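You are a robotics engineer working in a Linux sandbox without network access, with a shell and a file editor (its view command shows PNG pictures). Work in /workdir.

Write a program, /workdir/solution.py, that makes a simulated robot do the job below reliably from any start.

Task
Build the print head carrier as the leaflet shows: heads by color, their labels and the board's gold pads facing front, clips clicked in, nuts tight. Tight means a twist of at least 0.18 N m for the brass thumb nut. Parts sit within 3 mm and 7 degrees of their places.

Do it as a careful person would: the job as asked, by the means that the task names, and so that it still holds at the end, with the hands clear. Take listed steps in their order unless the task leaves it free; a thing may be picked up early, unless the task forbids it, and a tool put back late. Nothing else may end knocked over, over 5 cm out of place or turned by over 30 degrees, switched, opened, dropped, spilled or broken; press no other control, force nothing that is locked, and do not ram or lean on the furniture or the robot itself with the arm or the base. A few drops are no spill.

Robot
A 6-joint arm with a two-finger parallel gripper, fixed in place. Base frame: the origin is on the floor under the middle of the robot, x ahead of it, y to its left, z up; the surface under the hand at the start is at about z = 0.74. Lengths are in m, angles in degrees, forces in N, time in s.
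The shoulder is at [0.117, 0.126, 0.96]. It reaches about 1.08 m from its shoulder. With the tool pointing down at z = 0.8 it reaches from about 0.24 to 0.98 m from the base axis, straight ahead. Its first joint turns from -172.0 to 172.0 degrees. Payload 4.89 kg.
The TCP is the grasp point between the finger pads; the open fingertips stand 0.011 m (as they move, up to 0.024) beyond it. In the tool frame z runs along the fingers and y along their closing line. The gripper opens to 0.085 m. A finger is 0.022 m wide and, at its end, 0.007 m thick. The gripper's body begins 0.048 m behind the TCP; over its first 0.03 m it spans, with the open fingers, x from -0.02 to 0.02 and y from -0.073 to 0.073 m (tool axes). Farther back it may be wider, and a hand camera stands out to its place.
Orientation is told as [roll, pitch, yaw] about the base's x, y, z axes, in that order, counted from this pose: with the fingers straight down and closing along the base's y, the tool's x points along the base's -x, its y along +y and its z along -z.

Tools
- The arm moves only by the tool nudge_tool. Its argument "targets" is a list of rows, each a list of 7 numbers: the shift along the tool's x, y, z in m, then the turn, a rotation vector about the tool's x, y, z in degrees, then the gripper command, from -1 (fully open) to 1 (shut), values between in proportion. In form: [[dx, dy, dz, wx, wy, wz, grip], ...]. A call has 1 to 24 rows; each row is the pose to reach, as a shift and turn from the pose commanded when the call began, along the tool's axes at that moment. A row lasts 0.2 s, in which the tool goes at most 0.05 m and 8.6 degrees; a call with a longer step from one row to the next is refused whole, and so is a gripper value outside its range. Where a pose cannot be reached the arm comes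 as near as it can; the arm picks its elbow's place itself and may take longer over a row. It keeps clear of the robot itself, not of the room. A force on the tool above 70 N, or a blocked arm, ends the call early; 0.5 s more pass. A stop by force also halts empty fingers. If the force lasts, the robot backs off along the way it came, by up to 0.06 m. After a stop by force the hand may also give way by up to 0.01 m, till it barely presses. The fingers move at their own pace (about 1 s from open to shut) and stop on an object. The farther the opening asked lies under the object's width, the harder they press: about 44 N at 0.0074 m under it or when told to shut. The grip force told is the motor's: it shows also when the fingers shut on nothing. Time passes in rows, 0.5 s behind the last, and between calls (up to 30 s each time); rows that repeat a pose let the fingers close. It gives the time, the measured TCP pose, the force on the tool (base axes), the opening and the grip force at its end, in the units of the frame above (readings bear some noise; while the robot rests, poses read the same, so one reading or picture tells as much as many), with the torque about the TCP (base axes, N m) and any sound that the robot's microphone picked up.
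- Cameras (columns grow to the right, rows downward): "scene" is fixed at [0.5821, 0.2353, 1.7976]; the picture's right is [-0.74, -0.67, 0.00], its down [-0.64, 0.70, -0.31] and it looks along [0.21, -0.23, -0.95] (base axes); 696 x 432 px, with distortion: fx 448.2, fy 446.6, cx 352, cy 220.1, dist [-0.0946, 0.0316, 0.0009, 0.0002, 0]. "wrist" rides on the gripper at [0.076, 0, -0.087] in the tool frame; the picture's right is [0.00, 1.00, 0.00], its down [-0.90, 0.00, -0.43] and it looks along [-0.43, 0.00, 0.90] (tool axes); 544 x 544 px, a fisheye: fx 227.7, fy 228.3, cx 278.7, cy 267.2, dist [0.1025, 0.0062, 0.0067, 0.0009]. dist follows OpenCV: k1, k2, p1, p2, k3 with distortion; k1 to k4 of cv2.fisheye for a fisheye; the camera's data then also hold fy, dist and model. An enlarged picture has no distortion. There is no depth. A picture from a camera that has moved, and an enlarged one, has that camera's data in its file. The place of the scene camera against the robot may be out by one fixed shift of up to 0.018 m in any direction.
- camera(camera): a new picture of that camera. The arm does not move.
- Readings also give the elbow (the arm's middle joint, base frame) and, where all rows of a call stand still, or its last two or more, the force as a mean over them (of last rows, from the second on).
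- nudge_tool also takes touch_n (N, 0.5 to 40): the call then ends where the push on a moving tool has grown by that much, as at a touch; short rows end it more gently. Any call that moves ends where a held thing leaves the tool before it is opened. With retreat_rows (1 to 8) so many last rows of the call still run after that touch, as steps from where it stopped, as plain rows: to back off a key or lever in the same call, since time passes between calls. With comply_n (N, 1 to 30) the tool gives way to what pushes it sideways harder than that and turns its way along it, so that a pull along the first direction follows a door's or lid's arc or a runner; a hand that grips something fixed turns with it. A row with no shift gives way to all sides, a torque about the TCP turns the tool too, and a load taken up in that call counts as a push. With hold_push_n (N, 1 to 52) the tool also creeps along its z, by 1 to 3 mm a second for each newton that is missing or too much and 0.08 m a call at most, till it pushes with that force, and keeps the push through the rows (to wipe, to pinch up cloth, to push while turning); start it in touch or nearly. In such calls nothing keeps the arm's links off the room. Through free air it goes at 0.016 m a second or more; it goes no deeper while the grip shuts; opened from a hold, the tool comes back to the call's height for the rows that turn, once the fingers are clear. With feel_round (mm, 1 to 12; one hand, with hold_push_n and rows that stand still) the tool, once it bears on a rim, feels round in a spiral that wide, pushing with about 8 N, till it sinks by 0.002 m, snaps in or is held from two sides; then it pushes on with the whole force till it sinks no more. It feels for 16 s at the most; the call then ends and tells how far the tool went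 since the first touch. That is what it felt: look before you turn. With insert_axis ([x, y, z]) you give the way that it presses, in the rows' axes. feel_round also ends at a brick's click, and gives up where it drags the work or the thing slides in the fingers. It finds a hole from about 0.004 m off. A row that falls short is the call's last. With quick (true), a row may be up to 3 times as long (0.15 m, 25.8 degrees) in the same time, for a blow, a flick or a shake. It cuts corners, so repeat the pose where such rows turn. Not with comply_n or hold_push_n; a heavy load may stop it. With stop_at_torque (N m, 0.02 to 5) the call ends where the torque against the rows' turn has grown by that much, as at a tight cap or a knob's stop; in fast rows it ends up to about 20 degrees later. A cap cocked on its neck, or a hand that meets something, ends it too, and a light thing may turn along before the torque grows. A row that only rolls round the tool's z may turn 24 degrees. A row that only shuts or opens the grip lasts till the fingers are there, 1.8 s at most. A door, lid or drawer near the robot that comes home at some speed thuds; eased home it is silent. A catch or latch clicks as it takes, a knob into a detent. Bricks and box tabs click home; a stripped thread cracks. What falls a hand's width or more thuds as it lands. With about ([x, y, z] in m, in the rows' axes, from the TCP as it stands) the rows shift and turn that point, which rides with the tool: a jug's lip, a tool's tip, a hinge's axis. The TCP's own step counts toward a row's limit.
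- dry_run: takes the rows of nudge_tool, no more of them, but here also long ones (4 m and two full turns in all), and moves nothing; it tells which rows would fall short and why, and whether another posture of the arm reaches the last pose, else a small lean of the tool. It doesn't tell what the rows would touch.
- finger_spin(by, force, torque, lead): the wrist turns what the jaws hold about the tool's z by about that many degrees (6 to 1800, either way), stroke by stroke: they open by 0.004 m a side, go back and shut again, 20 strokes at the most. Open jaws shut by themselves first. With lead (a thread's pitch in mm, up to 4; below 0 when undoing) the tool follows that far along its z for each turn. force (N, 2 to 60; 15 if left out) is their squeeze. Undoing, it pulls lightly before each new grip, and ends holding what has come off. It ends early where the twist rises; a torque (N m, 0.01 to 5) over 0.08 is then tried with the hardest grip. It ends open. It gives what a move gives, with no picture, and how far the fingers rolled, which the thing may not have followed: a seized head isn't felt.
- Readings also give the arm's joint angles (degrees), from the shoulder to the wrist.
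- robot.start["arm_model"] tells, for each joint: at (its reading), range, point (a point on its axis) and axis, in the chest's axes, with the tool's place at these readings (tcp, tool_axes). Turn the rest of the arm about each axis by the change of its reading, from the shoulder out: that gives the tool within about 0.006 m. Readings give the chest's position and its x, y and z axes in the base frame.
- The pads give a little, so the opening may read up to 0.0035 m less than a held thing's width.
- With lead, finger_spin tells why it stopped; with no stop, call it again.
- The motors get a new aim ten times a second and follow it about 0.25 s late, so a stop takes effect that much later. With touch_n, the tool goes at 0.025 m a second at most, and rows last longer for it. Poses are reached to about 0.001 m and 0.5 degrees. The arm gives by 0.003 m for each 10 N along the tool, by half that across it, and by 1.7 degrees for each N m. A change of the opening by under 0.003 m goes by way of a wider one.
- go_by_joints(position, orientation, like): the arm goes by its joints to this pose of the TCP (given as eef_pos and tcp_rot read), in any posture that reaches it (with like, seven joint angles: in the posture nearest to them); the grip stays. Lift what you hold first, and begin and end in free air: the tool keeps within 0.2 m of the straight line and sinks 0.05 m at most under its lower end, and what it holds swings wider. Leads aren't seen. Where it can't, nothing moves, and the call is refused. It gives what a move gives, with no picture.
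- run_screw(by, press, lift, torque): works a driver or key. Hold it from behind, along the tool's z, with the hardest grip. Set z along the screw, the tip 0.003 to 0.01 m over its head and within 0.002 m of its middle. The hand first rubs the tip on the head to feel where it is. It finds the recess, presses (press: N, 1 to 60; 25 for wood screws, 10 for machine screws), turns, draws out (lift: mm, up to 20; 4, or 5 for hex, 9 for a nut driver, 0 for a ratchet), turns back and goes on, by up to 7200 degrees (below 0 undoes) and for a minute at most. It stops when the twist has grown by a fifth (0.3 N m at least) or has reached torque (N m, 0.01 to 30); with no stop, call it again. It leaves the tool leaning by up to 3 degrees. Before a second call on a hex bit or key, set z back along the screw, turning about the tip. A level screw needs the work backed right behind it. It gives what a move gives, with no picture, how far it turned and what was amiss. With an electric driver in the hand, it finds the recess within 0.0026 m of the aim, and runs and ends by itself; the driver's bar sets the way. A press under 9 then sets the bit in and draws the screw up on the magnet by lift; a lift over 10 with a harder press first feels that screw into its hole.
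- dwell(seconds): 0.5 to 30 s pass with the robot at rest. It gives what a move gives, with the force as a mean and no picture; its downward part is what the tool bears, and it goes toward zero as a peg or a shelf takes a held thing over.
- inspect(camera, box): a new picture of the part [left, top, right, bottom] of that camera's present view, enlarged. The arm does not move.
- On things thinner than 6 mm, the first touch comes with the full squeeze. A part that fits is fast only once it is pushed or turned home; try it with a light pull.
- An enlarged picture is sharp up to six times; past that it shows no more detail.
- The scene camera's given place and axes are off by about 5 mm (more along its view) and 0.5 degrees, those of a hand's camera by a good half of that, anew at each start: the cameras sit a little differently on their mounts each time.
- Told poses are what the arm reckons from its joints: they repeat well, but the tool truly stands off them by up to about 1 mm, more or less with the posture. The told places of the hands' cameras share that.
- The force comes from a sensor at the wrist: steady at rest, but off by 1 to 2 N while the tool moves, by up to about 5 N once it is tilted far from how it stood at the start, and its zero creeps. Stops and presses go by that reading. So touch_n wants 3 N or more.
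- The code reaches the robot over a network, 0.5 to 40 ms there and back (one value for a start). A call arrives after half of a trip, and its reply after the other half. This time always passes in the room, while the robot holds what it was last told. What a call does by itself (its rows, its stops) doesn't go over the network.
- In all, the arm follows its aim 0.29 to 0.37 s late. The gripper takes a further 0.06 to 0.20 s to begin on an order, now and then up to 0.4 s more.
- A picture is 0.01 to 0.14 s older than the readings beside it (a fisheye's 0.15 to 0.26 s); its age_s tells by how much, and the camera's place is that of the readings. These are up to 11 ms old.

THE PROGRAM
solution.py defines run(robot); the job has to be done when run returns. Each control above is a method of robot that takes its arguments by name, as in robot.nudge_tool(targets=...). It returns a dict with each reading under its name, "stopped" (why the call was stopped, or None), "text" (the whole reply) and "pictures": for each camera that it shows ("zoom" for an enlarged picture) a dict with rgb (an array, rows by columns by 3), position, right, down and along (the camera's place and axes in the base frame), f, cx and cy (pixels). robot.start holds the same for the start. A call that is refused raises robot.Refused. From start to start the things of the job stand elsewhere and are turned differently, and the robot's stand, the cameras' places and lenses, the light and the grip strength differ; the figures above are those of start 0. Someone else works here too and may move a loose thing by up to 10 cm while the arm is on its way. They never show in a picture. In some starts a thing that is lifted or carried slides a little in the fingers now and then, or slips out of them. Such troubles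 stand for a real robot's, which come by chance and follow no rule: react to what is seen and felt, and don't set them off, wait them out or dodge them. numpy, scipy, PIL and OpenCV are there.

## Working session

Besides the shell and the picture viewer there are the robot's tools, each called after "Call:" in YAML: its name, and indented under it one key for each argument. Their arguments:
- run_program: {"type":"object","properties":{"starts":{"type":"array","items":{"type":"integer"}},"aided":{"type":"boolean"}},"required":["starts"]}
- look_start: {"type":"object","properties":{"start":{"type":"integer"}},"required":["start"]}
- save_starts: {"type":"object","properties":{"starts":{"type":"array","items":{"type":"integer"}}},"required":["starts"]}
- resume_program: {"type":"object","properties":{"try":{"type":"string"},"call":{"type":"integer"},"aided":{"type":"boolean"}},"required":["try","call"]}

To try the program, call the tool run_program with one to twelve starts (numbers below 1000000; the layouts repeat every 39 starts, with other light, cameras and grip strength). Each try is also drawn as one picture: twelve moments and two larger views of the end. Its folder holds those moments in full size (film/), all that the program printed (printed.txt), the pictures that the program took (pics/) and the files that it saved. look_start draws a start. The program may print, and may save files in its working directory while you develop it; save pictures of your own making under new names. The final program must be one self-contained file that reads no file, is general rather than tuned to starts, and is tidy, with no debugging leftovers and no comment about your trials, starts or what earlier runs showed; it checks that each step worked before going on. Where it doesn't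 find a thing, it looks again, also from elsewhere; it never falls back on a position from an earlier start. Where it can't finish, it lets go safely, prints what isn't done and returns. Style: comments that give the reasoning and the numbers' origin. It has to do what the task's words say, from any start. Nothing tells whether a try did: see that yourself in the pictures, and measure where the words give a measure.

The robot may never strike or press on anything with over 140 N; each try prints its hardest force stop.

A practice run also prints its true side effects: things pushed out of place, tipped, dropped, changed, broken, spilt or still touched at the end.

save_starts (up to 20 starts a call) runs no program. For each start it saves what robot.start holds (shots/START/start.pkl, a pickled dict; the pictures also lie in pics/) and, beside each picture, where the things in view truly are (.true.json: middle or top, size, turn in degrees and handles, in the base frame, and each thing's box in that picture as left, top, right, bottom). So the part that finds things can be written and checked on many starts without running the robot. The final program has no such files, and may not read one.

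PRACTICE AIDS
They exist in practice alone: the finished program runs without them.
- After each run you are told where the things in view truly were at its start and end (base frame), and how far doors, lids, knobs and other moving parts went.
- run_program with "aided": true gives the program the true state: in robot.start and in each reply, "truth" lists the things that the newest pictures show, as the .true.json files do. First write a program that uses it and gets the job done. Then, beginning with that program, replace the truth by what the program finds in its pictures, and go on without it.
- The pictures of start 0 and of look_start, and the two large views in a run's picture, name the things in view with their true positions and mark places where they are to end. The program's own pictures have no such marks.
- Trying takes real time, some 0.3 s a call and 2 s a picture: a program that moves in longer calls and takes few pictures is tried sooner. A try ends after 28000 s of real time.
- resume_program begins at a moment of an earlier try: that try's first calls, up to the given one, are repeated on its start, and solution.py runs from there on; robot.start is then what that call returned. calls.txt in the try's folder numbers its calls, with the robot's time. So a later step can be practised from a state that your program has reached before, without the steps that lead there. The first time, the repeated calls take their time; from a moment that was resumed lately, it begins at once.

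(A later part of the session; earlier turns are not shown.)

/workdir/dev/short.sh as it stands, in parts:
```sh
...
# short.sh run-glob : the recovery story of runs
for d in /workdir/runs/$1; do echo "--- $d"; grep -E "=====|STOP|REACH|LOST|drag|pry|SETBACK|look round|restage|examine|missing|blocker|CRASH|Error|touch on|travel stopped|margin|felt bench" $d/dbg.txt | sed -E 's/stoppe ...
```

Call:
run_program:
  starts: [195,196,197,198,199,200,201,202,203,204,205,206]
  aided: true

```text
start 195: the program ran to its end; ended at 1493 s after 663 calls; force stops 0; side effects: none; picture: runs/034_start195/film.png
truly, at the start (base frame, m): rod bearing middle [0.614, 0.067, 0.75], turned 133.0 degrees; rod bearing middle [0.722, -0.026, 0.75], turned -28.0 degrees; oil felt middle [0.852, 0.18, 0.75], turned 103.0 degrees; bearing cover middle [0.907, 0.35, 0.749], turned 169.0 degrees; contact board middle [0.929, 0.22, 0.769], turned -107.0 degrees; brass thumb nut middle [0.739, 0.305, 0.748], turned -83.0 degrees; brass thumb nut middle [0.766, 0.203, 0.748], turned -76.0 degrees; encoder fork middle [1.027, -0.016, 0.753], turned 119.0 degrees; line sensor middle [0.969, -0.096, 0.754], turned -160.0 degrees; cable clamp middle [0.626, -0.335, 0.752], turned -62.0 degrees; belt anchor middle [0.849, -0.241, 0.751], turned 118.0 degrees; black print head middle [0.667, -0.139, 0.772], turned -155.0 degrees; cyan print head middle [0.858, -0.29, 0.772], turned -91.0 degrees; magenta print head middle [0.682, -0.303, 0.772], turned -90.0 degrees; yellow print head middle [0.892, -0.398, 0.772], turned -126.0 degrees; latch bar middle [0.976, -0.196, 0.747], turned -141.0 degrees
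truly, at the end (base frame, m): rod bearing middle [0.885, -0.008, 0.777], turned -90.0 degrees; rod bearing middle [0.691, 0.002, 0.75], turned 0.0 degrees; oil felt middle [0.852, 0.18, 0.75], turned 103.0 degrees; bearing cover middle [0.907, 0.35, 0.749], turned 169.0 degrees; contact board middle [0.929, 0.22, 0.769], turned -107.0 degrees; brass thumb nut middle [0.739, 0.305, 0.748], turned -83.0 degrees; brass thumb nut middle [0.766, 0.203, 0.748], turned -76.0 degrees; encoder fork middle [1.027, -0.016, 0.753], turned 119.0 degrees; line sensor middle [0.969, -0.096, 0.754], turned -160.0 degrees; cable clamp middle [0.626, -0.335, 0.752], turned -62.0 degrees; belt anchor middle [0.849, -0.241, 0.751], turned 118.0 degrees; black print head middle [0.667, -0.139, 0.772], turned -155.0 degrees; cyan print head middle [0.858, -0.29, 0.772], turned -91.0 degrees; magenta print head middle [0.682, -0.303, 0.772], turned -90.0 degrees; yellow print head middle [0.892, -0.398, 0.772], turned -126.0 degrees; latch bar middle [0.976, -0.196, 0.747], turned -141.0 degrees

start 196: the program ran to its end; ended at 1796 s after 926 calls; force stops 0; side effects: pc bearing1 is still touched; picture: runs/034_start196/film.png
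truly, at the start (base frame, m): rod bearing middle [0.661, 0.113, 0.75], turned -130.0 degrees; rod bearing middle [0.617, 0.119, 0.75], turned -171.0 degrees; oil felt middle [0.782, 0.528, 0.75], turned -118.0 degrees; bearing cover middle [0.635, 0.314, 0.749], turned -161.0 degrees; contact board middle [0.833, 0.337, 0.769], turned -66.0 degrees; brass thumb nut middle [0.732, 0.408, 0.748], turned -81.0 degrees; brass thumb nut middle [0.891, 0.512, 0.748], turned -118.0 degrees; encoder fork middle [0.968, -0.228, 0.753], turned -107.0 degrees; line sensor middle [0.703, 0.09, 0.754], turned 135.0 degrees; cable clamp middle [0.57, 0.103, 0.752], turned -173.0 degrees; belt anchor middle [0.716, -0.302, 0.751], turned 60.0 degrees; black print head middle [0.849, -0.107, 0.772], turned -66.0 degrees; cyan print head middle [0.701, -0.076, 0.772], turned 99.0 degrees; magenta print head middle [0.799, -0.167, 0.772], turned -132.0 degrees; yellow print head middle [0.676, -0.192, 0.772], turned -131.0 degrees; latch bar middle [0.882, -0.049, 0.747], turned -174.0 degrees
truly, at the end (base frame, m): rod bearing middle [0.833, 0.141, 0.801], turned -90.0 degrees; rod bearing middle [0.833, 0.132, 0.782], turned 90.0 degrees; oil felt middle [0.782, 0.528, 0.75], turned -118.0 degrees; bearing cover middle [0.635, 0.314, 0.749], turned -161.0 degrees; contact board middle [0.833, 0.337, 0.769], turned -66.0 degrees; brass thumb nut middle [0.732, 0.408, 0.748], turned -81.0 degrees; brass thumb nut middle [0.891, 0.512, 0.748], turned -118.0 degrees; encoder fork middle [0.968, -0.228, 0.753], turned -107.0 degrees; line sensor middle [0.703, 0.09, 0.754], turned 135.0 degrees; cable clamp middle [0.57, 0.103, 0.752], turned -173.0 degrees; belt anchor middle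 [0.716, -0.302, 0.751], turned 60.0 degrees; cyan print head middle [0.701, -0.076, 0.772], turned 99.0 degrees; magenta print head middle [0.799, -0.167, 0.772], turned -132.0 degrees; yellow print head middle [0.676, -0.192, 0.772], turned -131.0 degrees; latch bar middle [0.882, -0.049, 0.747], turned -174.0 degrees; carrier leaflet middle [1.039, 0.213, 0.873], turned -90.0 degrees

start 197: the program ran to its end; ended at 1131 s after 283 calls; force stops 0; side effects: pc nut2 is still touched; picture: runs/034_start197/film.png
truly, at the start (base frame, m): rod bearing middle [0.959, -0.084, 0.75], turned -17.0 degrees; rod bearing middle [0.97, 0.304, 0.75], turned 44.0 degrees; oil felt middle [0.936, 0.367, 0.75], turned -120.0 degrees; bearing cover middle [0.589, 0.345, 0.749], turned 113.0 degrees; contact board middle [0.853, 0.283, 0.769], turned -90.0 degrees; brass thumb nut middle [0.85, 0.401, 0.748], turned -53.0 degrees; brass thumb nut middle [0.788, 0.433, 0.748], turned -74.0 degrees; encoder fork middle [0.677, -0.076, 0.753], turned -139.0 degrees; line sensor middle [0.75, -0.367, 0.754], turned 105.0 degrees; cable clamp middle [0.916, -0.076, 0.752], turned 118.0 degrees; belt anchor middle [0.607, -0.164, 0.751], turned 140.0 degrees; black print head middle [0.738, -0.103, 0.772], turned -80.0 degrees; cyan print head middle [0.769, -0.197, 0.772], turned -68.0 degrees; magenta print head middle [0.849, -0.129, 0.772], turned 96.0 degrees; yellow print head middle [0.749, -0.259, 0.772], turned -88.0 degrees; latch bar middle [0.634, 0.124, 0.747], turned -152.0 degrees
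truly, at the end (base frame, m): rod bearing middle [0.959, -0.084, 0.75], turned -17.0 degrees; rod bearing middle [0.97, 0.304, 0.75], turned 44.0 degrees; oil felt middle [0.936, 0.367, 0.75], turned -120.0 degrees; bearing cover middle [0.834, 0.064, 0.793], turned -90.0 degrees; contact board middle [0.856, 0.285, 0.769], turned -91.0 degrees; brass thumb nut middle [0.833, 0.119, 0.798], turned 7.0 degrees; brass thumb nut middle [0.629, -0.235, 0.748], turned -26.0 degrees; encoder fork middle [0.677, -0.076, 0.753], turned -139.0 degrees; line sensor middle [0.75, -0.367, 0.754], turned 105.0 degrees; cable clamp middle [0.916, -0.076, 0.752], turned 118.0 degrees; belt anchor middle [0.607, -0.164, 0.751], turned 140.0 degrees; black print head middle [0.733, -0.104, 0.772], turned -86.0 degrees; cyan print head middle [0.771, -0.216, 0.772], turned -41.0 degrees; magenta print head middle [0.849, -0.129, 0.772], turned 96.0 degrees; yellow print head middle [0.749, -0.259, 0.772], turned -88.0 degrees; latch bar middle [0.634, 0.124, 0.747], turned -152.0 degrees

start 198: the program ran to its end; ended at 1044 s after 256 calls; force stops 0; side effects: none; picture: runs/034_start198/film.png
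truly, at the start (base frame, m): rod bearing middle [0.839, 0.35, 0.75], turned -31.0 degrees; rod bearing middle [0.919, 0.428, 0.75], turned -66.0 degrees; oil felt middle [0.702, 0.088, 0.75], turned -159.0 degrees; bearing cover middle [0.642, 0.231, 0.749], turned -93.0 degrees; contact board middle [0.839, 0.229, 0.769], turned -91.0 degrees; brass thumb nut middle [0.698, 0.365, 0.748], turned -88.0 degrees; brass thumb nut middle [0.773, 0.247, 0.748], turned 150.0 degrees; encoder fork middle [0.751, 0.163, 0.753], turned -121.0 degrees; line sensor middle [0.733, -0.128, 0.754], turned 156.0 degrees; cable clamp middle [0.808, -0.385, 0.752], turned 99.0 degrees; belt anchor middle [0.894, -0.266, 0.751], turned -160.0 degrees; black print head middle [0.644, -0.06, 0.772], turned -108.0 degrees; cyan print head middle [0.678, -0.117, 0.772], turned -80.0 degrees; magenta print head middle [0.74, -0.185, 0.772], turned -99.0 degrees; yellow print head middle [0.711, -0.286, 0.772], turned -82.0 degrees; latch bar middle [0.953, -0.016, 0.747], turned 105.0 degrees
truly, at the end (base frame, m): rod bearing middle [0.842, 0.357, 0.75], turned -27.0 degrees; rod bearing middle [0.919, 0.428, 0.75], turned -66.0 degrees; oil felt middle [0.695, -0.01, 0.75], turned -168.0 degrees; bearing cover middle [0.834, 0.014, 0.793], turned 90.0 degrees; contact board middle [0.834, 0.302, 0.766], turned -88.0 degrees; brass thumb nut middle [0.833, 0.069, 0.798], turned 59.0 degrees; brass thumb nut middle [0.934, -0.539, 0.748], turned 117.0 degrees; encoder fork middle [0.751, 0.163, 0.753], turned -121.0 degrees; line sensor middle [0.733, -0.128, 0.754], turned 156.0 degrees; cable clamp middle [0.808, -0.385, 0.752], turned 99.0 degrees; belt anchor middle [0.914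, -0.294, 0.751], turned -49.0 degrees; black print head middle [0.644, -0.06, 0.772], turned -108.0 degrees; cyan print head middle [0.678, -0.117, 0.772], turned -80.0 degrees; magenta print head middle [0.74, -0.185, 0.772], turned -99.0 degrees; yellow print head middle [0.711, -0.286, 0.772], turned -82.0 degrees; latch bar middle [0.953, -0.016, 0.747], turned 105.0 degrees

start 199: the program ran to its end; ended at 810 s after 305 calls; force stops 0; side effects: none; picture: runs/034_start199/film.png
truly, at the start (base frame, m): rod bearing middle [0.625, 0.493, 0.75], turned 110.0 degrees; rod bearing middle [0.741, 0.302, 0.75], turned 127.0 degrees; oil felt middle [0.8, 0.332, 0.75], turned 13.0 degrees; bearing cover middle [0.613, 0.237, 0.749], turned 73.0 degrees; contact board middle [0.909, 0.304, 0.769], turned -75.0 degrees; brass thumb nut middle [0.842, 0.346, 0.748], turned -76.0 degrees; brass thumb nut middle [0.756, 0.486, 0.748], turned -115.0 degrees; encoder fork middle [0.577, 0.079, 0.753], turned -71.0 degrees; line sensor middle [0.813, -0.044, 0.754], turned -15.0 degrees; cable clamp middle [0.699, -0.335, 0.752], turned -93.0 degrees; belt anchor middle [0.952, -0.068, 0.751], turned 134.0 degrees; black print head middle [0.64, 0.036, 0.772], turned -110.0 degrees; cyan print head middle [0.832, -0.099, 0.772], turned -69.0 degrees; magenta print head middle [0.661, -0.166, 0.772], turned -84.0 degrees; yellow print head middle [0.818, -0.23, 0.772], turned 61.0 degrees; latch bar middle [1.023, -0.238, 0.747], turned -162.0 degrees
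truly, at the end (base frame, m): rod bearing middle [0.625, 0.493, 0.75], turned 110.0 degrees; rod bearing middle [0.741, 0.302, 0.75], turned 127.0 degrees; oil felt middle [0.801, 0.359, 0.75], turned -8.0 degrees; bearing cover middle [0.833, 0.115, 0.793], turned -90.0 degrees; contact board middle [0.909, 0.304, 0.769], turned -75.0 degrees; brass thumb nut middle [0.842, 0.346, 0.748], turned -76.0 degrees; brass thumb nut middle [0.756, 0.486, 0.748], turned -115.0 degrees; encoder fork middle [0.801, 0.201, 0.778], turned 90.0 degrees; line sensor middle [0.757, 0.201, 0.778], turned 89.0 degrees; cable clamp middle [0.795, 0.029, 0.776], turned -90.0 degrees; belt anchor middle [0.873, 0.115, 0.775], turned -89.0 degrees; black print head middle [0.64, 0.036, 0.772], turned -110.0 degrees; cyan print head middle [0.832, -0.099, 0.772], turned -69.0 degrees; magenta print head middle [0.661, -0.166, 0.772], turned -84.0 degrees; yellow print head middle [0.818, -0.23, 0.772], turned 61.0 degrees; latch bar middle [1.023, -0.238, 0.747], turned -162.0 degrees

start 200: the program ran to its end; ended at 1076 s after 397 calls; force stops 0; side effects: none; picture: runs/034_start200/film.png
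truly, at the start (base frame, m): rod bearing middle [0.552, 0.303, 0.75], turned 7.0 degrees; rod bearing middle [0.469, 0.181, 0.75], turned 2.0 degrees; oil felt middle [0.476, 0.073, 0.75], turned 114.0 degrees; bearing cover middle [0.537, -0.027, 0.749], turned -94.0 degrees; contact board middle [0.821, 0.288, 0.769], turned -54.0 degrees; brass thumb nut middle [0.564, 0.401, 0.748], turned 20.0 degrees; brass thumb nut middle [0.793, 0.407, 0.748], turned -12.0 degrees; encoder fork middle [0.845, -0.103, 0.753], turned -154.0 degrees; line sensor middle [0.745, 0.175, 0.754], turned -47.0 degrees; cable clamp middle [0.784, -0.147, 0.752], turned -160.0 degrees; belt anchor middle [0.818, -0.368, 0.751], turned 14.0 degrees; black print head middle [0.671, -0.155, 0.772], turned -87.0 degrees; cyan print head middle [0.636, -0.205, 0.772], turned -49.0 degrees; magenta print head middle [0.517, -0.213, 0.772], turned -80.0 degrees; yellow print head middle [0.661, -0.279, 0.772], turned -100.0 degrees; latch bar middle [0.593, -0.372, 0.747], turned -130.0 degrees
truly, at the end (base frame, m): rod bearing middle [0.552, 0.303, 0.75], turned 7.0 degrees; rod bearing middle [0.469, 0.181, 0.75], turned 2.0 degrees; oil felt middle [0.476, 0.073, 0.75], turned 114.0 degrees; bearing cover middle [0.733, 0.015, 0.793], turned 90.0 degrees; contact board middle [0.821, 0.288, 0.769], turned -54.0 degrees; brass thumb nut middle [0.564, 0.401, 0.748], turned 20.0 degrees; brass thumb nut middle [0.793, 0.407, 0.748], turned -12.0 degrees; encoder fork middle [0.701, 0.101, 0.778], turned -90.0 degrees; line sensor middle [0.657, 0.101, 0.778], turned 180.0 degrees; cable clamp middle [0.695, -0.071, 0.776], turned 90.0 degrees; belt anchor middle [0.773, 0.015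, 0.775], turned -90.0 degrees; black print head middle [0.671, -0.155, 0.772], turned -87.0 degrees; cyan print head middle [0.636, -0.205, 0.772], turned -49.0 degrees; magenta print head middle [0.517, -0.213, 0.772], turned -80.0 degrees; yellow print head middle [0.661, -0.279, 0.772], turned -100.0 degrees; latch bar middle [0.593, -0.372, 0.747], turned -130.0 degrees

start 201: the program ran to its end; ended at 943 s after 364 calls; force stops 0; side effects: none; picture: runs/034_start201/film.png
truly, at the start (base frame, m): rod bearing middle [0.759, -0.077, 0.75], turned -151.0 degrees; rod bearing middle [0.911, 0.415, 0.75], turned -4.0 degrees; oil felt middle [0.579, 0.145, 0.75], turned -8.0 degrees; bearing cover middle [0.749, 0.29, 0.749], turned 98.0 degrees; contact board middle [0.905, 0.287, 0.769], turned -84.0 degrees; brass thumb nut middle [0.667, 0.432, 0.748], turned -104.0 degrees; brass thumb nut middle [0.754, 0.423, 0.748], turned -60.0 degrees; encoder fork middle [0.935, -0.297, 0.753], turned -150.0 degrees; line sensor middle [0.718, -0.286, 0.754], turned 143.0 degrees; cable clamp middle [0.539, 0.064, 0.752], turned -150.0 degrees; belt anchor middle [0.509, -0.11, 0.751], turned -160.0 degrees; black print head middle [0.775, -0.152, 0.772], turned -92.0 degrees; cyan print head middle [0.679, -0.157, 0.772], turned -85.0 degrees; magenta print head middle [0.792, -0.232, 0.772], turned -74.0 degrees; yellow print head middle [0.694, -0.219, 0.772], turned 156.0 degrees; latch bar middle [0.712, -0.37, 0.747], turned -51.0 degrees
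truly, at the end (base frame, m): rod bearing middle [0.759, -0.077, 0.75], turned -151.0 degrees; rod bearing middle [0.911, 0.415, 0.75], turned -4.0 degrees; oil felt middle [0.579, 0.145, 0.75], turned -8.0 degrees; bearing cover middle [0.784, 0.064, 0.793], turned -90.0 degrees; contact board middle [0.752, 0.065, 0.787], turned -90.0 degrees; brass thumb nut middle [0.667, 0.432, 0.748], turned -104.0 degrees; brass thumb nut middle [0.754, 0.423, 0.748], turned -60.0 degrees; encoder fork middle [0.935, -0.297, 0.753], turned -150.0 degrees; line sensor middle [0.686, -0.302, 0.754], turned 168.0 degrees; cable clamp middle [0.539, 0.064, 0.752], turned -150.0 degrees; belt anchor middle [0.509, -0.11, 0.751], turned -160.0 degrees; black print head middle [0.725, 0.101, 0.796], turned -90.0 degrees; cyan print head middle [0.725, 0.077, 0.796], turned -90.0 degrees; magenta print head middle [0.725, 0.053, 0.796], turned -90.0 degrees; yellow print head middle [0.694, -0.219, 0.772], turned 156.0 degrees; latch bar middle [0.711, -0.371, 0.747], turned -49.0 degrees

start 202: the program ran to its end; ended at 691 s after 257 calls; force stops 0; side effects: none; picture: runs/034_start202/film.png
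truly, at the start (base frame, m): rod bearing middle [0.726, 0.364, 0.75], turned -157.0 degrees; rod bearing middle [0.828, 0.11, 0.75], turned -39.0 degrees; oil felt middle [0.585, 0.252, 0.75], turned -139.0 degrees; bearing cover middle [0.681, 0.421, 0.749], turned -1.0 degrees; contact board middle [0.821, 0.408, 0.769], turned -111.0 degrees; brass thumb nut middle [0.739, 0.51, 0.748], turned -101.0 degrees; brass thumb nut middle [0.559, 0.487, 0.748], turned 87.0 degrees; encoder fork middle [0.858, 0.181, 0.753], turned 45.0 degrees; line sensor middle [0.494, -0.18, 0.754], turned 151.0 degrees; cable clamp middle [0.884, -0.109, 0.752], turned 129.0 degrees; belt anchor middle [0.718, 0.012, 0.751], turned -77.0 degrees; black print head middle [0.608, -0.008, 0.772], turned -135.0 degrees; cyan print head middle [0.532, -0.009, 0.772], turned -57.0 degrees; magenta print head middle [0.58, -0.128, 0.772], turned -78.0 degrees; yellow print head middle [0.743, -0.162, 0.772], turned 60.0 degrees; latch bar middle [0.722, -0.054, 0.747], turned -22.0 degrees
truly, at the end (base frame, m): rod bearing middle [0.726, 0.364, 0.75], turned -157.0 degrees; rod bearing middle [0.828, 0.11, 0.75], turned -39.0 degrees; oil felt middle [0.585, 0.252, 0.75], turned -139.0 degrees; bearing cover middle [0.733, 0.165, 0.793], turned 90.0 degrees; contact board middle [0.702, 0.165, 0.787], turned -90.0 degrees; brass thumb nut middle [0.739, 0.51, 0.748], turned -101.0 degrees; brass thumb nut middle [0.559, 0.487, 0.748], turned 87.0 degrees; encoder fork middle [0.858, 0.181, 0.753], turned 45.0 degrees; line sensor middle [0.494, -0.18, 0.754], turned 151.0 degrees; cable clamp middle [0.884, -0.109, 0.752], turned 129.0 degrees; belt anchor middle [0.718, 0.012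, 0.751], turned -77.0 degrees; black print head middle [0.608, -0.008, 0.772], turned -135.0 degrees; cyan print head middle [0.532, -0.02, 0.772], turned -72.0 degrees; magenta print head middle [0.675, 0.153, 0.796], turned -90.0 degrees; yellow print head middle [0.675, 0.129, 0.796], turned -90.0 degrees; latch bar middle [0.675, 0.165, 0.836], turned -90.0 degrees

start 203: the program ran to its end; ended at 550 s after 218 calls; force stops 0; side effects: none; picture: runs/034_start203/film.png
truly, at the start (base frame, m): rod bearing middle [0.682, 0.354, 0.75], turned 178.0 degrees; rod bearing middle [0.86, 0.447, 0.75], turned 149.0 degrees; oil felt middle [0.678, 0.173, 0.75], turned 130.0 degrees; bearing cover middle [0.852, 0.33, 0.749], turned -167.0 degrees; contact board middle [0.955, 0.425, 0.769], turned -72.0 degrees; brass thumb nut middle [0.813, 0.564, 0.748], turned 64.0 degrees; brass thumb nut middle [0.788, 0.405, 0.748], turned -102.0 degrees; encoder fork middle [0.607, 0.127, 0.753], turned 95.0 degrees; line sensor middle [0.801, -0.224, 0.754], turned 176.0 degrees; cable clamp middle [0.862, -0.083, 0.752], turned 177.0 degrees; belt anchor middle [0.973, 0.074, 0.751], turned 124.0 degrees; black print head middle [0.737, -0.005, 0.772], turned -80.0 degrees; cyan print head middle [0.808, -0.078, 0.772], turned -88.0 degrees; magenta print head middle [0.792, -0.138, 0.772], turned -127.0 degrees; yellow print head middle [0.728, -0.136, 0.772], turned -127.0 degrees; latch bar middle [0.63, -0.016, 0.747], turned -28.0 degrees
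truly, at the end (base frame, m): oil felt middle [0.678, 0.173, 0.75], turned 130.0 degrees; bearing cover middle [0.833, 0.165, 0.793], turned 90.0 degrees; contact board middle [0.801, 0.165, 0.787], turned -90.0 degrees; brass thumb nut middle [0.813, 0.564, 0.748], turned 64.0 degrees; brass thumb nut middle [0.788, 0.405, 0.748], turned -102.0 degrees; encoder fork middle [0.607, 0.127, 0.753], turned 95.0 degrees; line sensor middle [0.801, -0.224, 0.754], turned 176.0 degrees; cable clamp middle [0.862, -0.083, 0.752], turned 177.0 degrees; belt anchor middle [0.973, 0.074, 0.751], turned 124.0 degrees; black print head middle [0.737, -0.005, 0.772], turned -80.0 degrees; cyan print head middle [0.808, -0.078, 0.772], turned -88.0 degrees; magenta print head middle [0.792, -0.138, 0.772], turned -127.0 degrees; yellow print head middle [0.728, -0.136, 0.772], turned -127.0 degrees; latch bar middle [0.63, -0.016, 0.747], turned -28.0 degrees

start 204: the program ran to its end; ended at 847 s after 250 calls; force stops 0; side effects: none; picture: runs/034_start204/film.png
truly, at the start (base frame, m): rod bearing middle [0.986, 0.323, 0.75], turned -170.0 degrees; rod bearing middle [0.967, 0.158, 0.75], turned -111.0 degrees; oil felt middle [1.031, 0.414, 0.75], turned 108.0 degrees; bearing cover middle [0.609, 0.176, 0.749], turned 169.0 degrees; contact board middle [0.839, 0.344, 0.769], turned -64.0 degrees; brass thumb nut middle [0.656, 0.38, 0.748], turned -81.0 degrees; brass thumb nut middle [0.774, 0.456, 0.748], turned -83.0 degrees; encoder fork middle [0.849, 0.244, 0.753], turned -156.0 degrees; line sensor middle [0.743, 0.073, 0.754], turned 156.0 degrees; cable clamp middle [0.958, -0.218, 0.752], turned -21.0 degrees; belt anchor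 middle [0.979, 0.043, 0.751], turned -137.0 degrees; black print head middle [0.798, -0.079, 0.772], turned 25.0 degrees; cyan print head middle [0.908, -0.12, 0.772], turned -98.0 degrees; magenta print head middle [0.766, -0.208, 0.772], turned -106.0 degrees; yellow print head middle [0.822, -0.295, 0.772], turned -104.0 degrees; latch bar middle [0.609, -0.046, 0.747], turned 139.0 degrees
truly, at the end (base frame, m): rod bearing middle [0.986, 0.323, 0.75], turned -170.0 degrees; rod bearing middle [0.967, 0.158, 0.75], turned -111.0 degrees; oil felt middle [1.031, 0.414, 0.75], turned 108.0 degrees; bearing cover middle [0.884, 0.064, 0.793], turned -90.0 degrees; contact board middle [0.839, 0.344, 0.769], turned -64.0 degrees; brass thumb nut middle [0.883, 0.119, 0.798], turned -90.0 degrees; brass thumb nut middle [0.774, 0.456, 0.748], turned -83.0 degrees; encoder fork middle [0.851, 0.151, 0.778], turned -90.0 degrees; line sensor middle [0.743, 0.073, 0.754], turned 156.0 degrees; cable clamp middle [0.845, -0.021, 0.776], turned -90.0 degrees; belt anchor middle [0.979, 0.043, 0.751], turned -137.0 degrees; black print head middle [0.798, -0.079, 0.772], turned 25.0 degrees; cyan print head middle [0.908, -0.12, 0.772], turned -98.0 degrees; magenta print head middle [0.766, -0.208, 0.772], turned -106.0 degrees; yellow print head middle [0.822, -0.295, 0.772], turned -104.0 degrees; latch bar middle [0.609, -0.046, 0.747], turned 139.0 degrees

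start 205: the program ran to its end; ended at 1255 s after 389 calls; force stops 0; side effects: none; picture: runs/034_start205/film.png
truly, at the start (base frame, m): rod bearing middle [0.604, 0.304, 0.75], turned 70.0 degrees; rod bearing middle [0.618, 0.087, 0.75], turned -84.0 degrees; oil felt middle [0.678, 0.375, 0.75], turned -18.0 degrees; bearing cover middle [0.783, 0.536, 0.749], turned 177.0 degrees; contact board middle [0.848, 0.306, 0.769], turned -117.0 degrees; brass thumb nut middle [0.647, 0.439, 0.748], turned -119.0 degrees; brass thumb nut middle [0.844, 0.484, 0.748], turned -42.0 degrees; encoder fork middle [0.788, -0.046, 0.753], turned -25.0 degrees; line sensor middle [0.737, -0.043, 0.754], turned 16.0 degrees; cable clamp middle [0.719, -0.246, 0.752], turned 106.0 degrees; belt anchor middle [0.773, -0.15, 0.751], turned -104.0 degrees; black print head middle [0.66, 0.023, 0.772], turned -121.0 degrees; cyan print head middle [0.833, -0.135, 0.772], turned 90.0 degrees; magenta print head middle [0.725, -0.1, 0.772], turned -135.0 degrees; yellow print head middle [0.626, -0.251, 0.772], turned -71.0 degrees; latch bar middle [0.868, -0.371, 0.747], turned 56.0 degrees
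truly, at the end (base frame, m): rod bearing middle [0.833, 0.087, 0.774], turned -90.0 degrees; rod bearing middle [0.833, 0.143, 0.774], turned -90.0 degrees; oil felt middle [0.833, 0.115, 0.774], turned -90.0 degrees; bearing cover middle [0.783, 0.536, 0.749], turned 177.0 degrees; contact board middle [0.848, 0.306, 0.769], turned -117.0 degrees; brass thumb nut middle [0.647, 0.439, 0.748], turned -119.0 degrees; brass thumb nut middle [0.844, 0.484, 0.748], turned -42.0 degrees; encoder fork middle [0.788, -0.046, 0.753], turned -25.0 degrees; line sensor middle [0.736, -0.079, 0.754], turned -32.0 degrees; cable clamp middle [0.719, -0.246, 0.752], turned 106.0 degrees; belt anchor middle [0.624, 0.129, 0.746], turned 91.0 degrees; black print head middle [0.66, 0.023, 0.772], turned -121.0 degrees; cyan print head middle [0.833, -0.135, 0.772], turned 90.0 degrees; magenta print head middle [0.725, -0.1, 0.772], turned -135.0 degrees; yellow print head middle [0.626, -0.251, 0.772], turned -71.0 degrees; latch bar middle [0.868, -0.371, 0.747], turned 56.0 degrees

start 206: the program ran to its end; ended at 1007 s after 279 calls; force stops 0; side effects: none; picture: runs/034_start206/film.png
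truly, at the start (base frame, m): rod bearing middle [0.618, 0.243, 0.75], turned 17.0 degrees; rod bearing middle [0.802, 0.26, 0.75], turned -172.0 degrees; oil felt middle [0.629, 0.496, 0.75], turned 71.0 degrees; bearing cover middle [0.575, 0.161, 0.749], turned 170.0 degrees; contact board middle [0.714, 0.354, 0.769], turned -70.0 degrees; brass thumb nut middle [0.596, 0.363, 0.748], turned -103.0 degrees; brass thumb nut middle [0.81, 0.327, 0.748], turned 65.0 degrees; encoder fork middle [0.646, -0.233, 0.753], turned 44.0 degrees; line sensor middle [0.867, -0.234, 0.754], turned 164.0 degrees; cable clamp middle [0.829, -0.218, 0.752], turned 10.0 degrees; belt anchor middle [0.966, -0.139, 0.751], turned 136.0 degrees; black print head middle [0.625, 0.066, 0.772], turned -91.0 degrees; cyan print head middle [0.655, -0.079, 0.772], turned 51.0 degrees; magenta print head middle [0.786, -0.071, 0.772], turned 62.0 degrees; yellow print head middle [0.744, -0.126, 0.772], turned -69.0 degrees; latch bar middle [0.859, -0.38, 0.747], turned -49.0 degrees
truly, at the end (base frame, m): rod bearing middle [0.618, 0.243, 0.75], turned 17.0 degrees; rod bearing middle [0.802, 0.26, 0.75], turned -172.0 degrees; oil felt middle [0.629, 0.496, 0.75], turned 71.0 degrees; bearing cover middle [0.784, 0.116, 0.793], turned -90.0 degrees; contact board middle [0.714, 0.354, 0.769], turned -70.0 degrees; brass thumb nut middle [0.758, 0.101, 0.781], turned -83.0 degrees; brass thumb nut middle [0.783, 0.061, 0.798], turned -161.0 degrees; encoder fork middle [0.751, 0.201, 0.778], turned -90.0 degrees; line sensor middle [0.867, -0.234, 0.754], turned 164.0 degrees; cable clamp middle [0.745, 0.029, 0.776], turned -90.0 degrees; belt anchor middle [0.966, -0.139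, 0.751], turned 136.0 degrees; black print head middle [0.625, 0.066, 0.772], turned -91.0 degrees; cyan print head middle [0.655, -0.079, 0.772], turned 51.0 degrees; magenta print head middle [0.786, -0.071, 0.772], turned 62.0 degrees; yellow print head middle [0.744, -0.126, 0.772], turned -69.0 degrees; latch bar middle [0.859, -0.38, 0.747], turned -49.0 degrees
```

```bash
cd /workdir; for s in 195 196; do echo "--- $s"; grep -E "=====|LOST|pry|drag|SETBACK|look round|restage|examine|missing|CRASH|Error|down 0 0" runs/034_start$s/dbg.txt | sed -E 's/stopped in row.*//; s/ +/ /g' | cut -c1-100 | head -24; tail -n2 runs/034_start$s/dbg.txt | cut -c1-100; done
```

```text
--- 195
 138 survey missing []
 138 ===== rod bearing 45.50
 153 examine rod bearing [[0.93 0 [ 0.68 0.34 0. -0.43 0. ]]]
 180 LOST rod bearing [872.9 -4.82 892.96] 
 182 SETBACK the rod bearing slipped out of the fingers
 322 look round rod bearing 0.94 False 0 1.00 [ -0.01 0.29 -0.63 -178.8 0. ]
 360 examine rod bearing [[0.70 0 [ 1.11 0.01 0. -179.17 0. ]]]
 402 down 0 0 off [ 1.4 3.44 27.23] F [-0.7 -0.8 2.7] [0.02 0.02 0.00] 20.50 
 456 down 0 0 off [ 0.2 3.67 25.84] F [-0.8 -0.4 1.8] [0.03 -0.01 0.01] 20.50 
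 515 SETBACK the rod bearing didn't go in
 550 examine rod bearing [[0.81 0 [ 0.44 -0.36 0. 0.93 0. ]]]
 590 down 0 0 off [ 0.83 3.38 27.6 ] F [0. 0.1 1.9] [0.02 0.04 0.01] 20.50 
 640 down 0 0 off [ 1.28 4.41 27.41] F [1.5 0.5 1.9] [-0.05 0.08 0.02] 20.00 
 701 SETBACK the rod bearing didn't go in
 741 examine rod bearing [[0.92 0 [ 0.29 0.53 0. 179.8 0. ]]]
 756 LOST rod bearing [680.44 -18.36 790.88] 
 757 SETBACK the rod bearing slipped out of the fingers
 932 look round rod bearing 0.41 True 1 1.00 [ 0.55 -0.37 18.9 120.46 0. ]
1081 survey missing [rod bearing rod bearing]
1193 look round rod bearing 0.82 False 0 1.00 [ -0.48 0.44 -0.33 179.89 0. ]
1218 examine rod bearing [[0.74 0 [ 0.14 -0.47 0. 179.34 0. ]]]
1254 down 0 0 off [ 0.56 1.87 26.79] F [ 1.2 -0.7 3. ] [0.21 -0.02 0.02] 20.00 
1305 down 0 0 off [ 0.57 2.04 26.45] F [ 0.3 -0.8 3.2] [0.13 0.01 0.01] 20.00 
1364 SETBACK the rod bearing didn't go in
RuntimeError: dev time limit

--- 196
 119 survey missing []
 119 ===== rod bearing 44.80
 141 examine rod bearing [[0.87 0 [ -0.07 0.01 0. 179.85 0. ]] [0.74 0 [-1.02 -0.23 0. -0.27 0. ]]]
 160 LOST rod bearing [820.48 145.66 892.34] 
 162 SETBACK the rod bearing slipped out of the fingers
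 262 look round rod bearing 0.80 False 0 1.00 [ -0.77 -0.45 -0.52 -179.08 0. ]
 288 examine rod bearing [[0.75 0 [ -0.65 -0.31 0. 179.55 0. ]]]
 323 down 0 0 off [-0.52 5.1 21.55] F [-1.5 -0.1 2.2] [0.15 -0.13 0.01] 20.40 
 372 down 0 0 off [-0.1 1.48 21.27] F [-1. 0. 2.7] [0.08 -0.08 0.00] 19.90 
 427 SETBACK the rod bearing didn't go in
 500 examine rod bearing [[0.93 0 [0.17 0.2 0. 0.04 0. ]]]
 535 down 0 0 off [-2.64 2.56 22.58] F [-1.2 -0.2 1. ] [0.04 -0.12 0.01] 19.90 
 580 down 0 0 off [-2.13 2.14 22.66] F [-0.7 0.2 2.8] [-0.04 -0.17 0.02] 19.90 
 637 SETBACK the rod bearing didn't go in
 691 examine rod bearing [[0.83 0 [ 0.09 -0.47 0. -178.85 0. ]]]
 728 down 0 0 off [-3.01 2.53 19.84] F [-1.5 0.2 0.4] [0.03 -0.15 -0.01] 19.90 
 776 down 0 0 off [-0.98 0.83 20.42] F [-1.2 1.3 0.5] [0.05 -0.21 0.01] 19.90 
 833 SETBACK the rod bearing didn't go in
 901 examine rod bearing [[0.94 0 [ 0.77 0.3 0. -0.26 0. ]]]
 939 down 0 0 off [-3.52 2.71 19.72] F [-0.7 0.5 0.3] [-0.02 -0.09 0.01] 19.90 
 989 down 0 0 off [-2.95 0.7 21.67] F [-0.7 1.8 1.3] [0.13 -0.17 0.01] 19.90 
1048 SETBACK the rod bearing didn't go in
1088 examine rod bearing [[0.75 0 [ 0.46 0.3 0. -179.12 0. ]]]
1123 down 0 0 off [-4.84 2.91 18.32] F [-1.4 0.5 1.2] [0.04 -0.13 0.00] 19.90 
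RuntimeError: dev time limit
```

```bash
cd /workdir && for s in 197 198 205 206; do echo "--- $s"; grep -E "=====|LOST|pry|drag|SETBACK|look round|restage|examine|missing|CRASH|Error|down 0 0" runs/034_start$s/dbg.txt | sed -E 's/stopped in row.*//; s/ +/ /g' | cut -c1-100 | awk '/=====/{b=""} {b=b $0 "\n"} END{printf "%s",b}' | head -22; tail -n2 runs/034_start$s/dbg.txt | cut -c1-100; done;  grep -E "=====|LOST|pry|drag|SETBACK|look round|restage|examine|missing" runs/034_start206/dbg.txt | sed -E 's/ +/ /g' | cut -c1-100 | sed -n 3,14p
```

```text
--- 197
1233 ===== brass thumb nut 562.70
1266 examine brass thumb nut []
1339 examine brass thumb nut []
1496 look round brass thumb nut 0.82 False 1 1.00 [ 0.05 0.2 0.08 -0.79 90. ]
1511 examine brass thumb nut [[0.66 1 [-0.7 0.43 -1. 2.46 90. ]]]
1511 restage 12.63 39.60 [769.25 429.73 740. ] 1 0 [-0.57 -0. -0.82]
1555 examine brass thumb nut [[0.90 0 [ -0.63 0.06 0. -133.31 0. ]]]
1582 LOST brass thumb nut [830.19 3.86 888.61] 
1584 SETBACK the brass thumb nut slipped out of the fingers
1698 look round brass thumb nut 0.40 True 2 0.95 [ -7.55 -17.96 12.25 13.58 0. ]
1813 look round brass thumb nut 0.14 True 0 0.89 [ 36.16 225.46 -50.25 -166.78 0. ]
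1938 survey missing []
1963 examine brass thumb nut [[0.81 2 [ -0.23 0.27 0. 99.32 180. ]]]
1967 restage 2.27 39.60 [ 628.07 -235.02 756. ] 2 2 [-0. 0. -1.]
2016 examine brass thumb nut [[0.72 2 [ 0.11 -0.38 0. -73.36 180. ]]]
2026 restage 2.27 39.60 [ 628.07 -235.02 756. ] 2 2 [-0. -0. -1.]
2078 examine brass thumb nut [[0.73 2 [ 0.5 0.92 0. 13.64 180. ]]]
2082 restage 2.27 39.60 [ 628.07 -235.02 756. ] 2 2 [-0. 0. -1.]
2134 examine brass thumb nut [[0.79 0 [ -2.3 -1.21 0. -66.64 180. ]]]
2142 restage 2.27 39.60 [ 628.07 -235.02 756. ] 2 2 [-0. -0. -1.]
2185 examine brass thumb nut [[0.80 2 [ -0.26 0.19 0. 24.57 180. ]]]
2189 restage 2.27 39.60 [ 628.07 -235.02 756. ] 2 2 [-0. -0. -1.]
RuntimeError: dev time limit

--- 198
1146 ===== brass thumb nut 498.90
1179 examine brass thumb nut [[0.75 2 [ 0.25 0.45 0. 114.54 180. ]]]
1195 restage 2.27 39.60 [734.14 275.4 756. ] 2 2 [-0. -0. -1.]
1261 examine brass thumb nut [[0.70 2 [-185.57 50.28 0. 48.81 180. ]]]
1269 restage 14.69 39.60 [734.14 283.4 752. ] 2 1 [-0.57 -0. -0.82]
1297 LOST brass thumb nut [730.04 325.84 897.46] thud
1299 SETBACK the brass thumb nut slipped out of the fingers
1461 look round brass thumb nut 0.40 True 1 1.00 [-10.16 198.17 -23.13 -44.66 0. ]
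1585 look round brass thumb nut 0.41 True 1 0.97 [ -6.86 192.11 -26.94 31.95 0. ]
1751 survey missing []
1778 examine brass thumb nut [[0.89 0 [ -0.05 0.42 0. -149.38 0. ]]]
1798 LOST brass thumb nut [824.65 -41.95 888.75] thud
1800 SETBACK the brass thumb nut slipped out of the fingers
1900 look round brass thumb nut 0.44 True 1 0.86 [ 15.12 31.28 -22.83 13.67 0. ]
2004 look round brass thumb nut 0.50 True 2 1.00 [ 0.38 0.51 17.17 5.64 0. ]
2146 survey missing []
2163 examine brass thumb nut [[0.82 1 [-0.33 0.03 -1. -2.02 90. ]]]
2166 restage 28.35 24.00 [ 594. -257.56 752. ] 1 1 [-0.74 0.24 -0.62]
2184 LOST brass thumb nut [ 915.43 -483.25 878.55] thud
2185 SETBACK the brass thumb nut slipped out of the fingers
2198 examine brass thumb nut [[0.90 0 [ 0.38 0.83 0. -114.44 0. ]]]
2199 restage 8.38 39.60 [ 803.99 -284.62 740. ] 0 0 [-0.5 0. -0.87]
RuntimeError: dev time limit

--- 205
1614 ===== belt anchor 857.10
1640 examine belt anchor [[0.74 0 [ 0.49 0.58 -0.5 -179.74 0. ]]]
1666 LOST belt anchor [874.92 102.62 891.22] 
1669 SETBACK the belt anchor slipped out of the fingers
1760 look round belt anchor 0.68 True 1 0.98 [ 0.12 -0.22 0.77 0.38 90. ]
1853 look round belt anchor 0.64 True 1 1.00 [ 0.17 0.18 0.91 1.15 90. ]
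1856 restage 1.82 35.00 [639.66 130. 746. ] 1 1 [-0.07 0.06 -1. ]
1913 examine belt anchor [[0.66 1 [ 0.08 0.44 0. -0.21 90. ]]]
1928 examine belt anchor [[0.74 1 [ 0.44 0.35 0. -0.1 90. ]]]
1945 examine belt anchor [[0.78 1 [ 0.27 -0.1 0. -0.01 90. ]]]
1959 examine belt anchor [[0.60 1 [ 0.19 0.38 0. -0.22 90. ]]]
1962 restage 1.82 35.00 [639.66 130. 746. ] 1 1 [ 0. 0. -1.]
2004 examine belt anchor []
2026 examine belt anchor []
2095 look round belt anchor 0.70 True 1 0.95 [ -1.3 -2.47 2.63 -179.7 90. ]
2097 restage 3.03 35.00 [639.66 130. 746. ] 1 1 [ 0.04 0.32 -0.95]
2116 SETBACK the fingers missed the belt anchor
2125 examine belt anchor [[0.72 1 [ -0.2 0.51 0. -179.71 90. ]]]
2139 examine belt anchor [[0.69 1 [ 0.4 0.25 0. -179.92 90. ]]]
2153 examine belt anchor []
2185 examine belt anchor []
2202 CRASH Traceback (most recent call last):
RuntimeError: dev time limit

--- 206
1816 ===== latch bar 1003.30
1816 ===== yellow print head 1003.30
1816 ===== latch bar 1003.30
 125 ===== oil felt 44.00
 125 ===== rod bearing 44.00
 125 ===== bearing cover 44.00
 149 examine bearing cover [[0.87 0 [-1.44 0.08 0. 0.31 0. ]]]
 193 ===== brass thumb nut 110.30
 193 ===== brass thumb nut 110.30
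 205 examine brass thumb nut [[0.88 0 [ -1.03 0.63 0. 100.13 0. ]]]
 231 LOST brass thumb nut [769.36 73.42 888.68] 
 233 SETBACK the brass thumb nut slipped out of the fingers
 448 look round brass thumb nut 0.67 True 1 0.98 [ -1.19 -0.05 -0.02 170.75 107. ]
 530 pry None [-15. 0. 0.]
 555 drag [-15. 0. 0.] [-0.07 0.76 0.38] [-2. -0.2 6.3]
```

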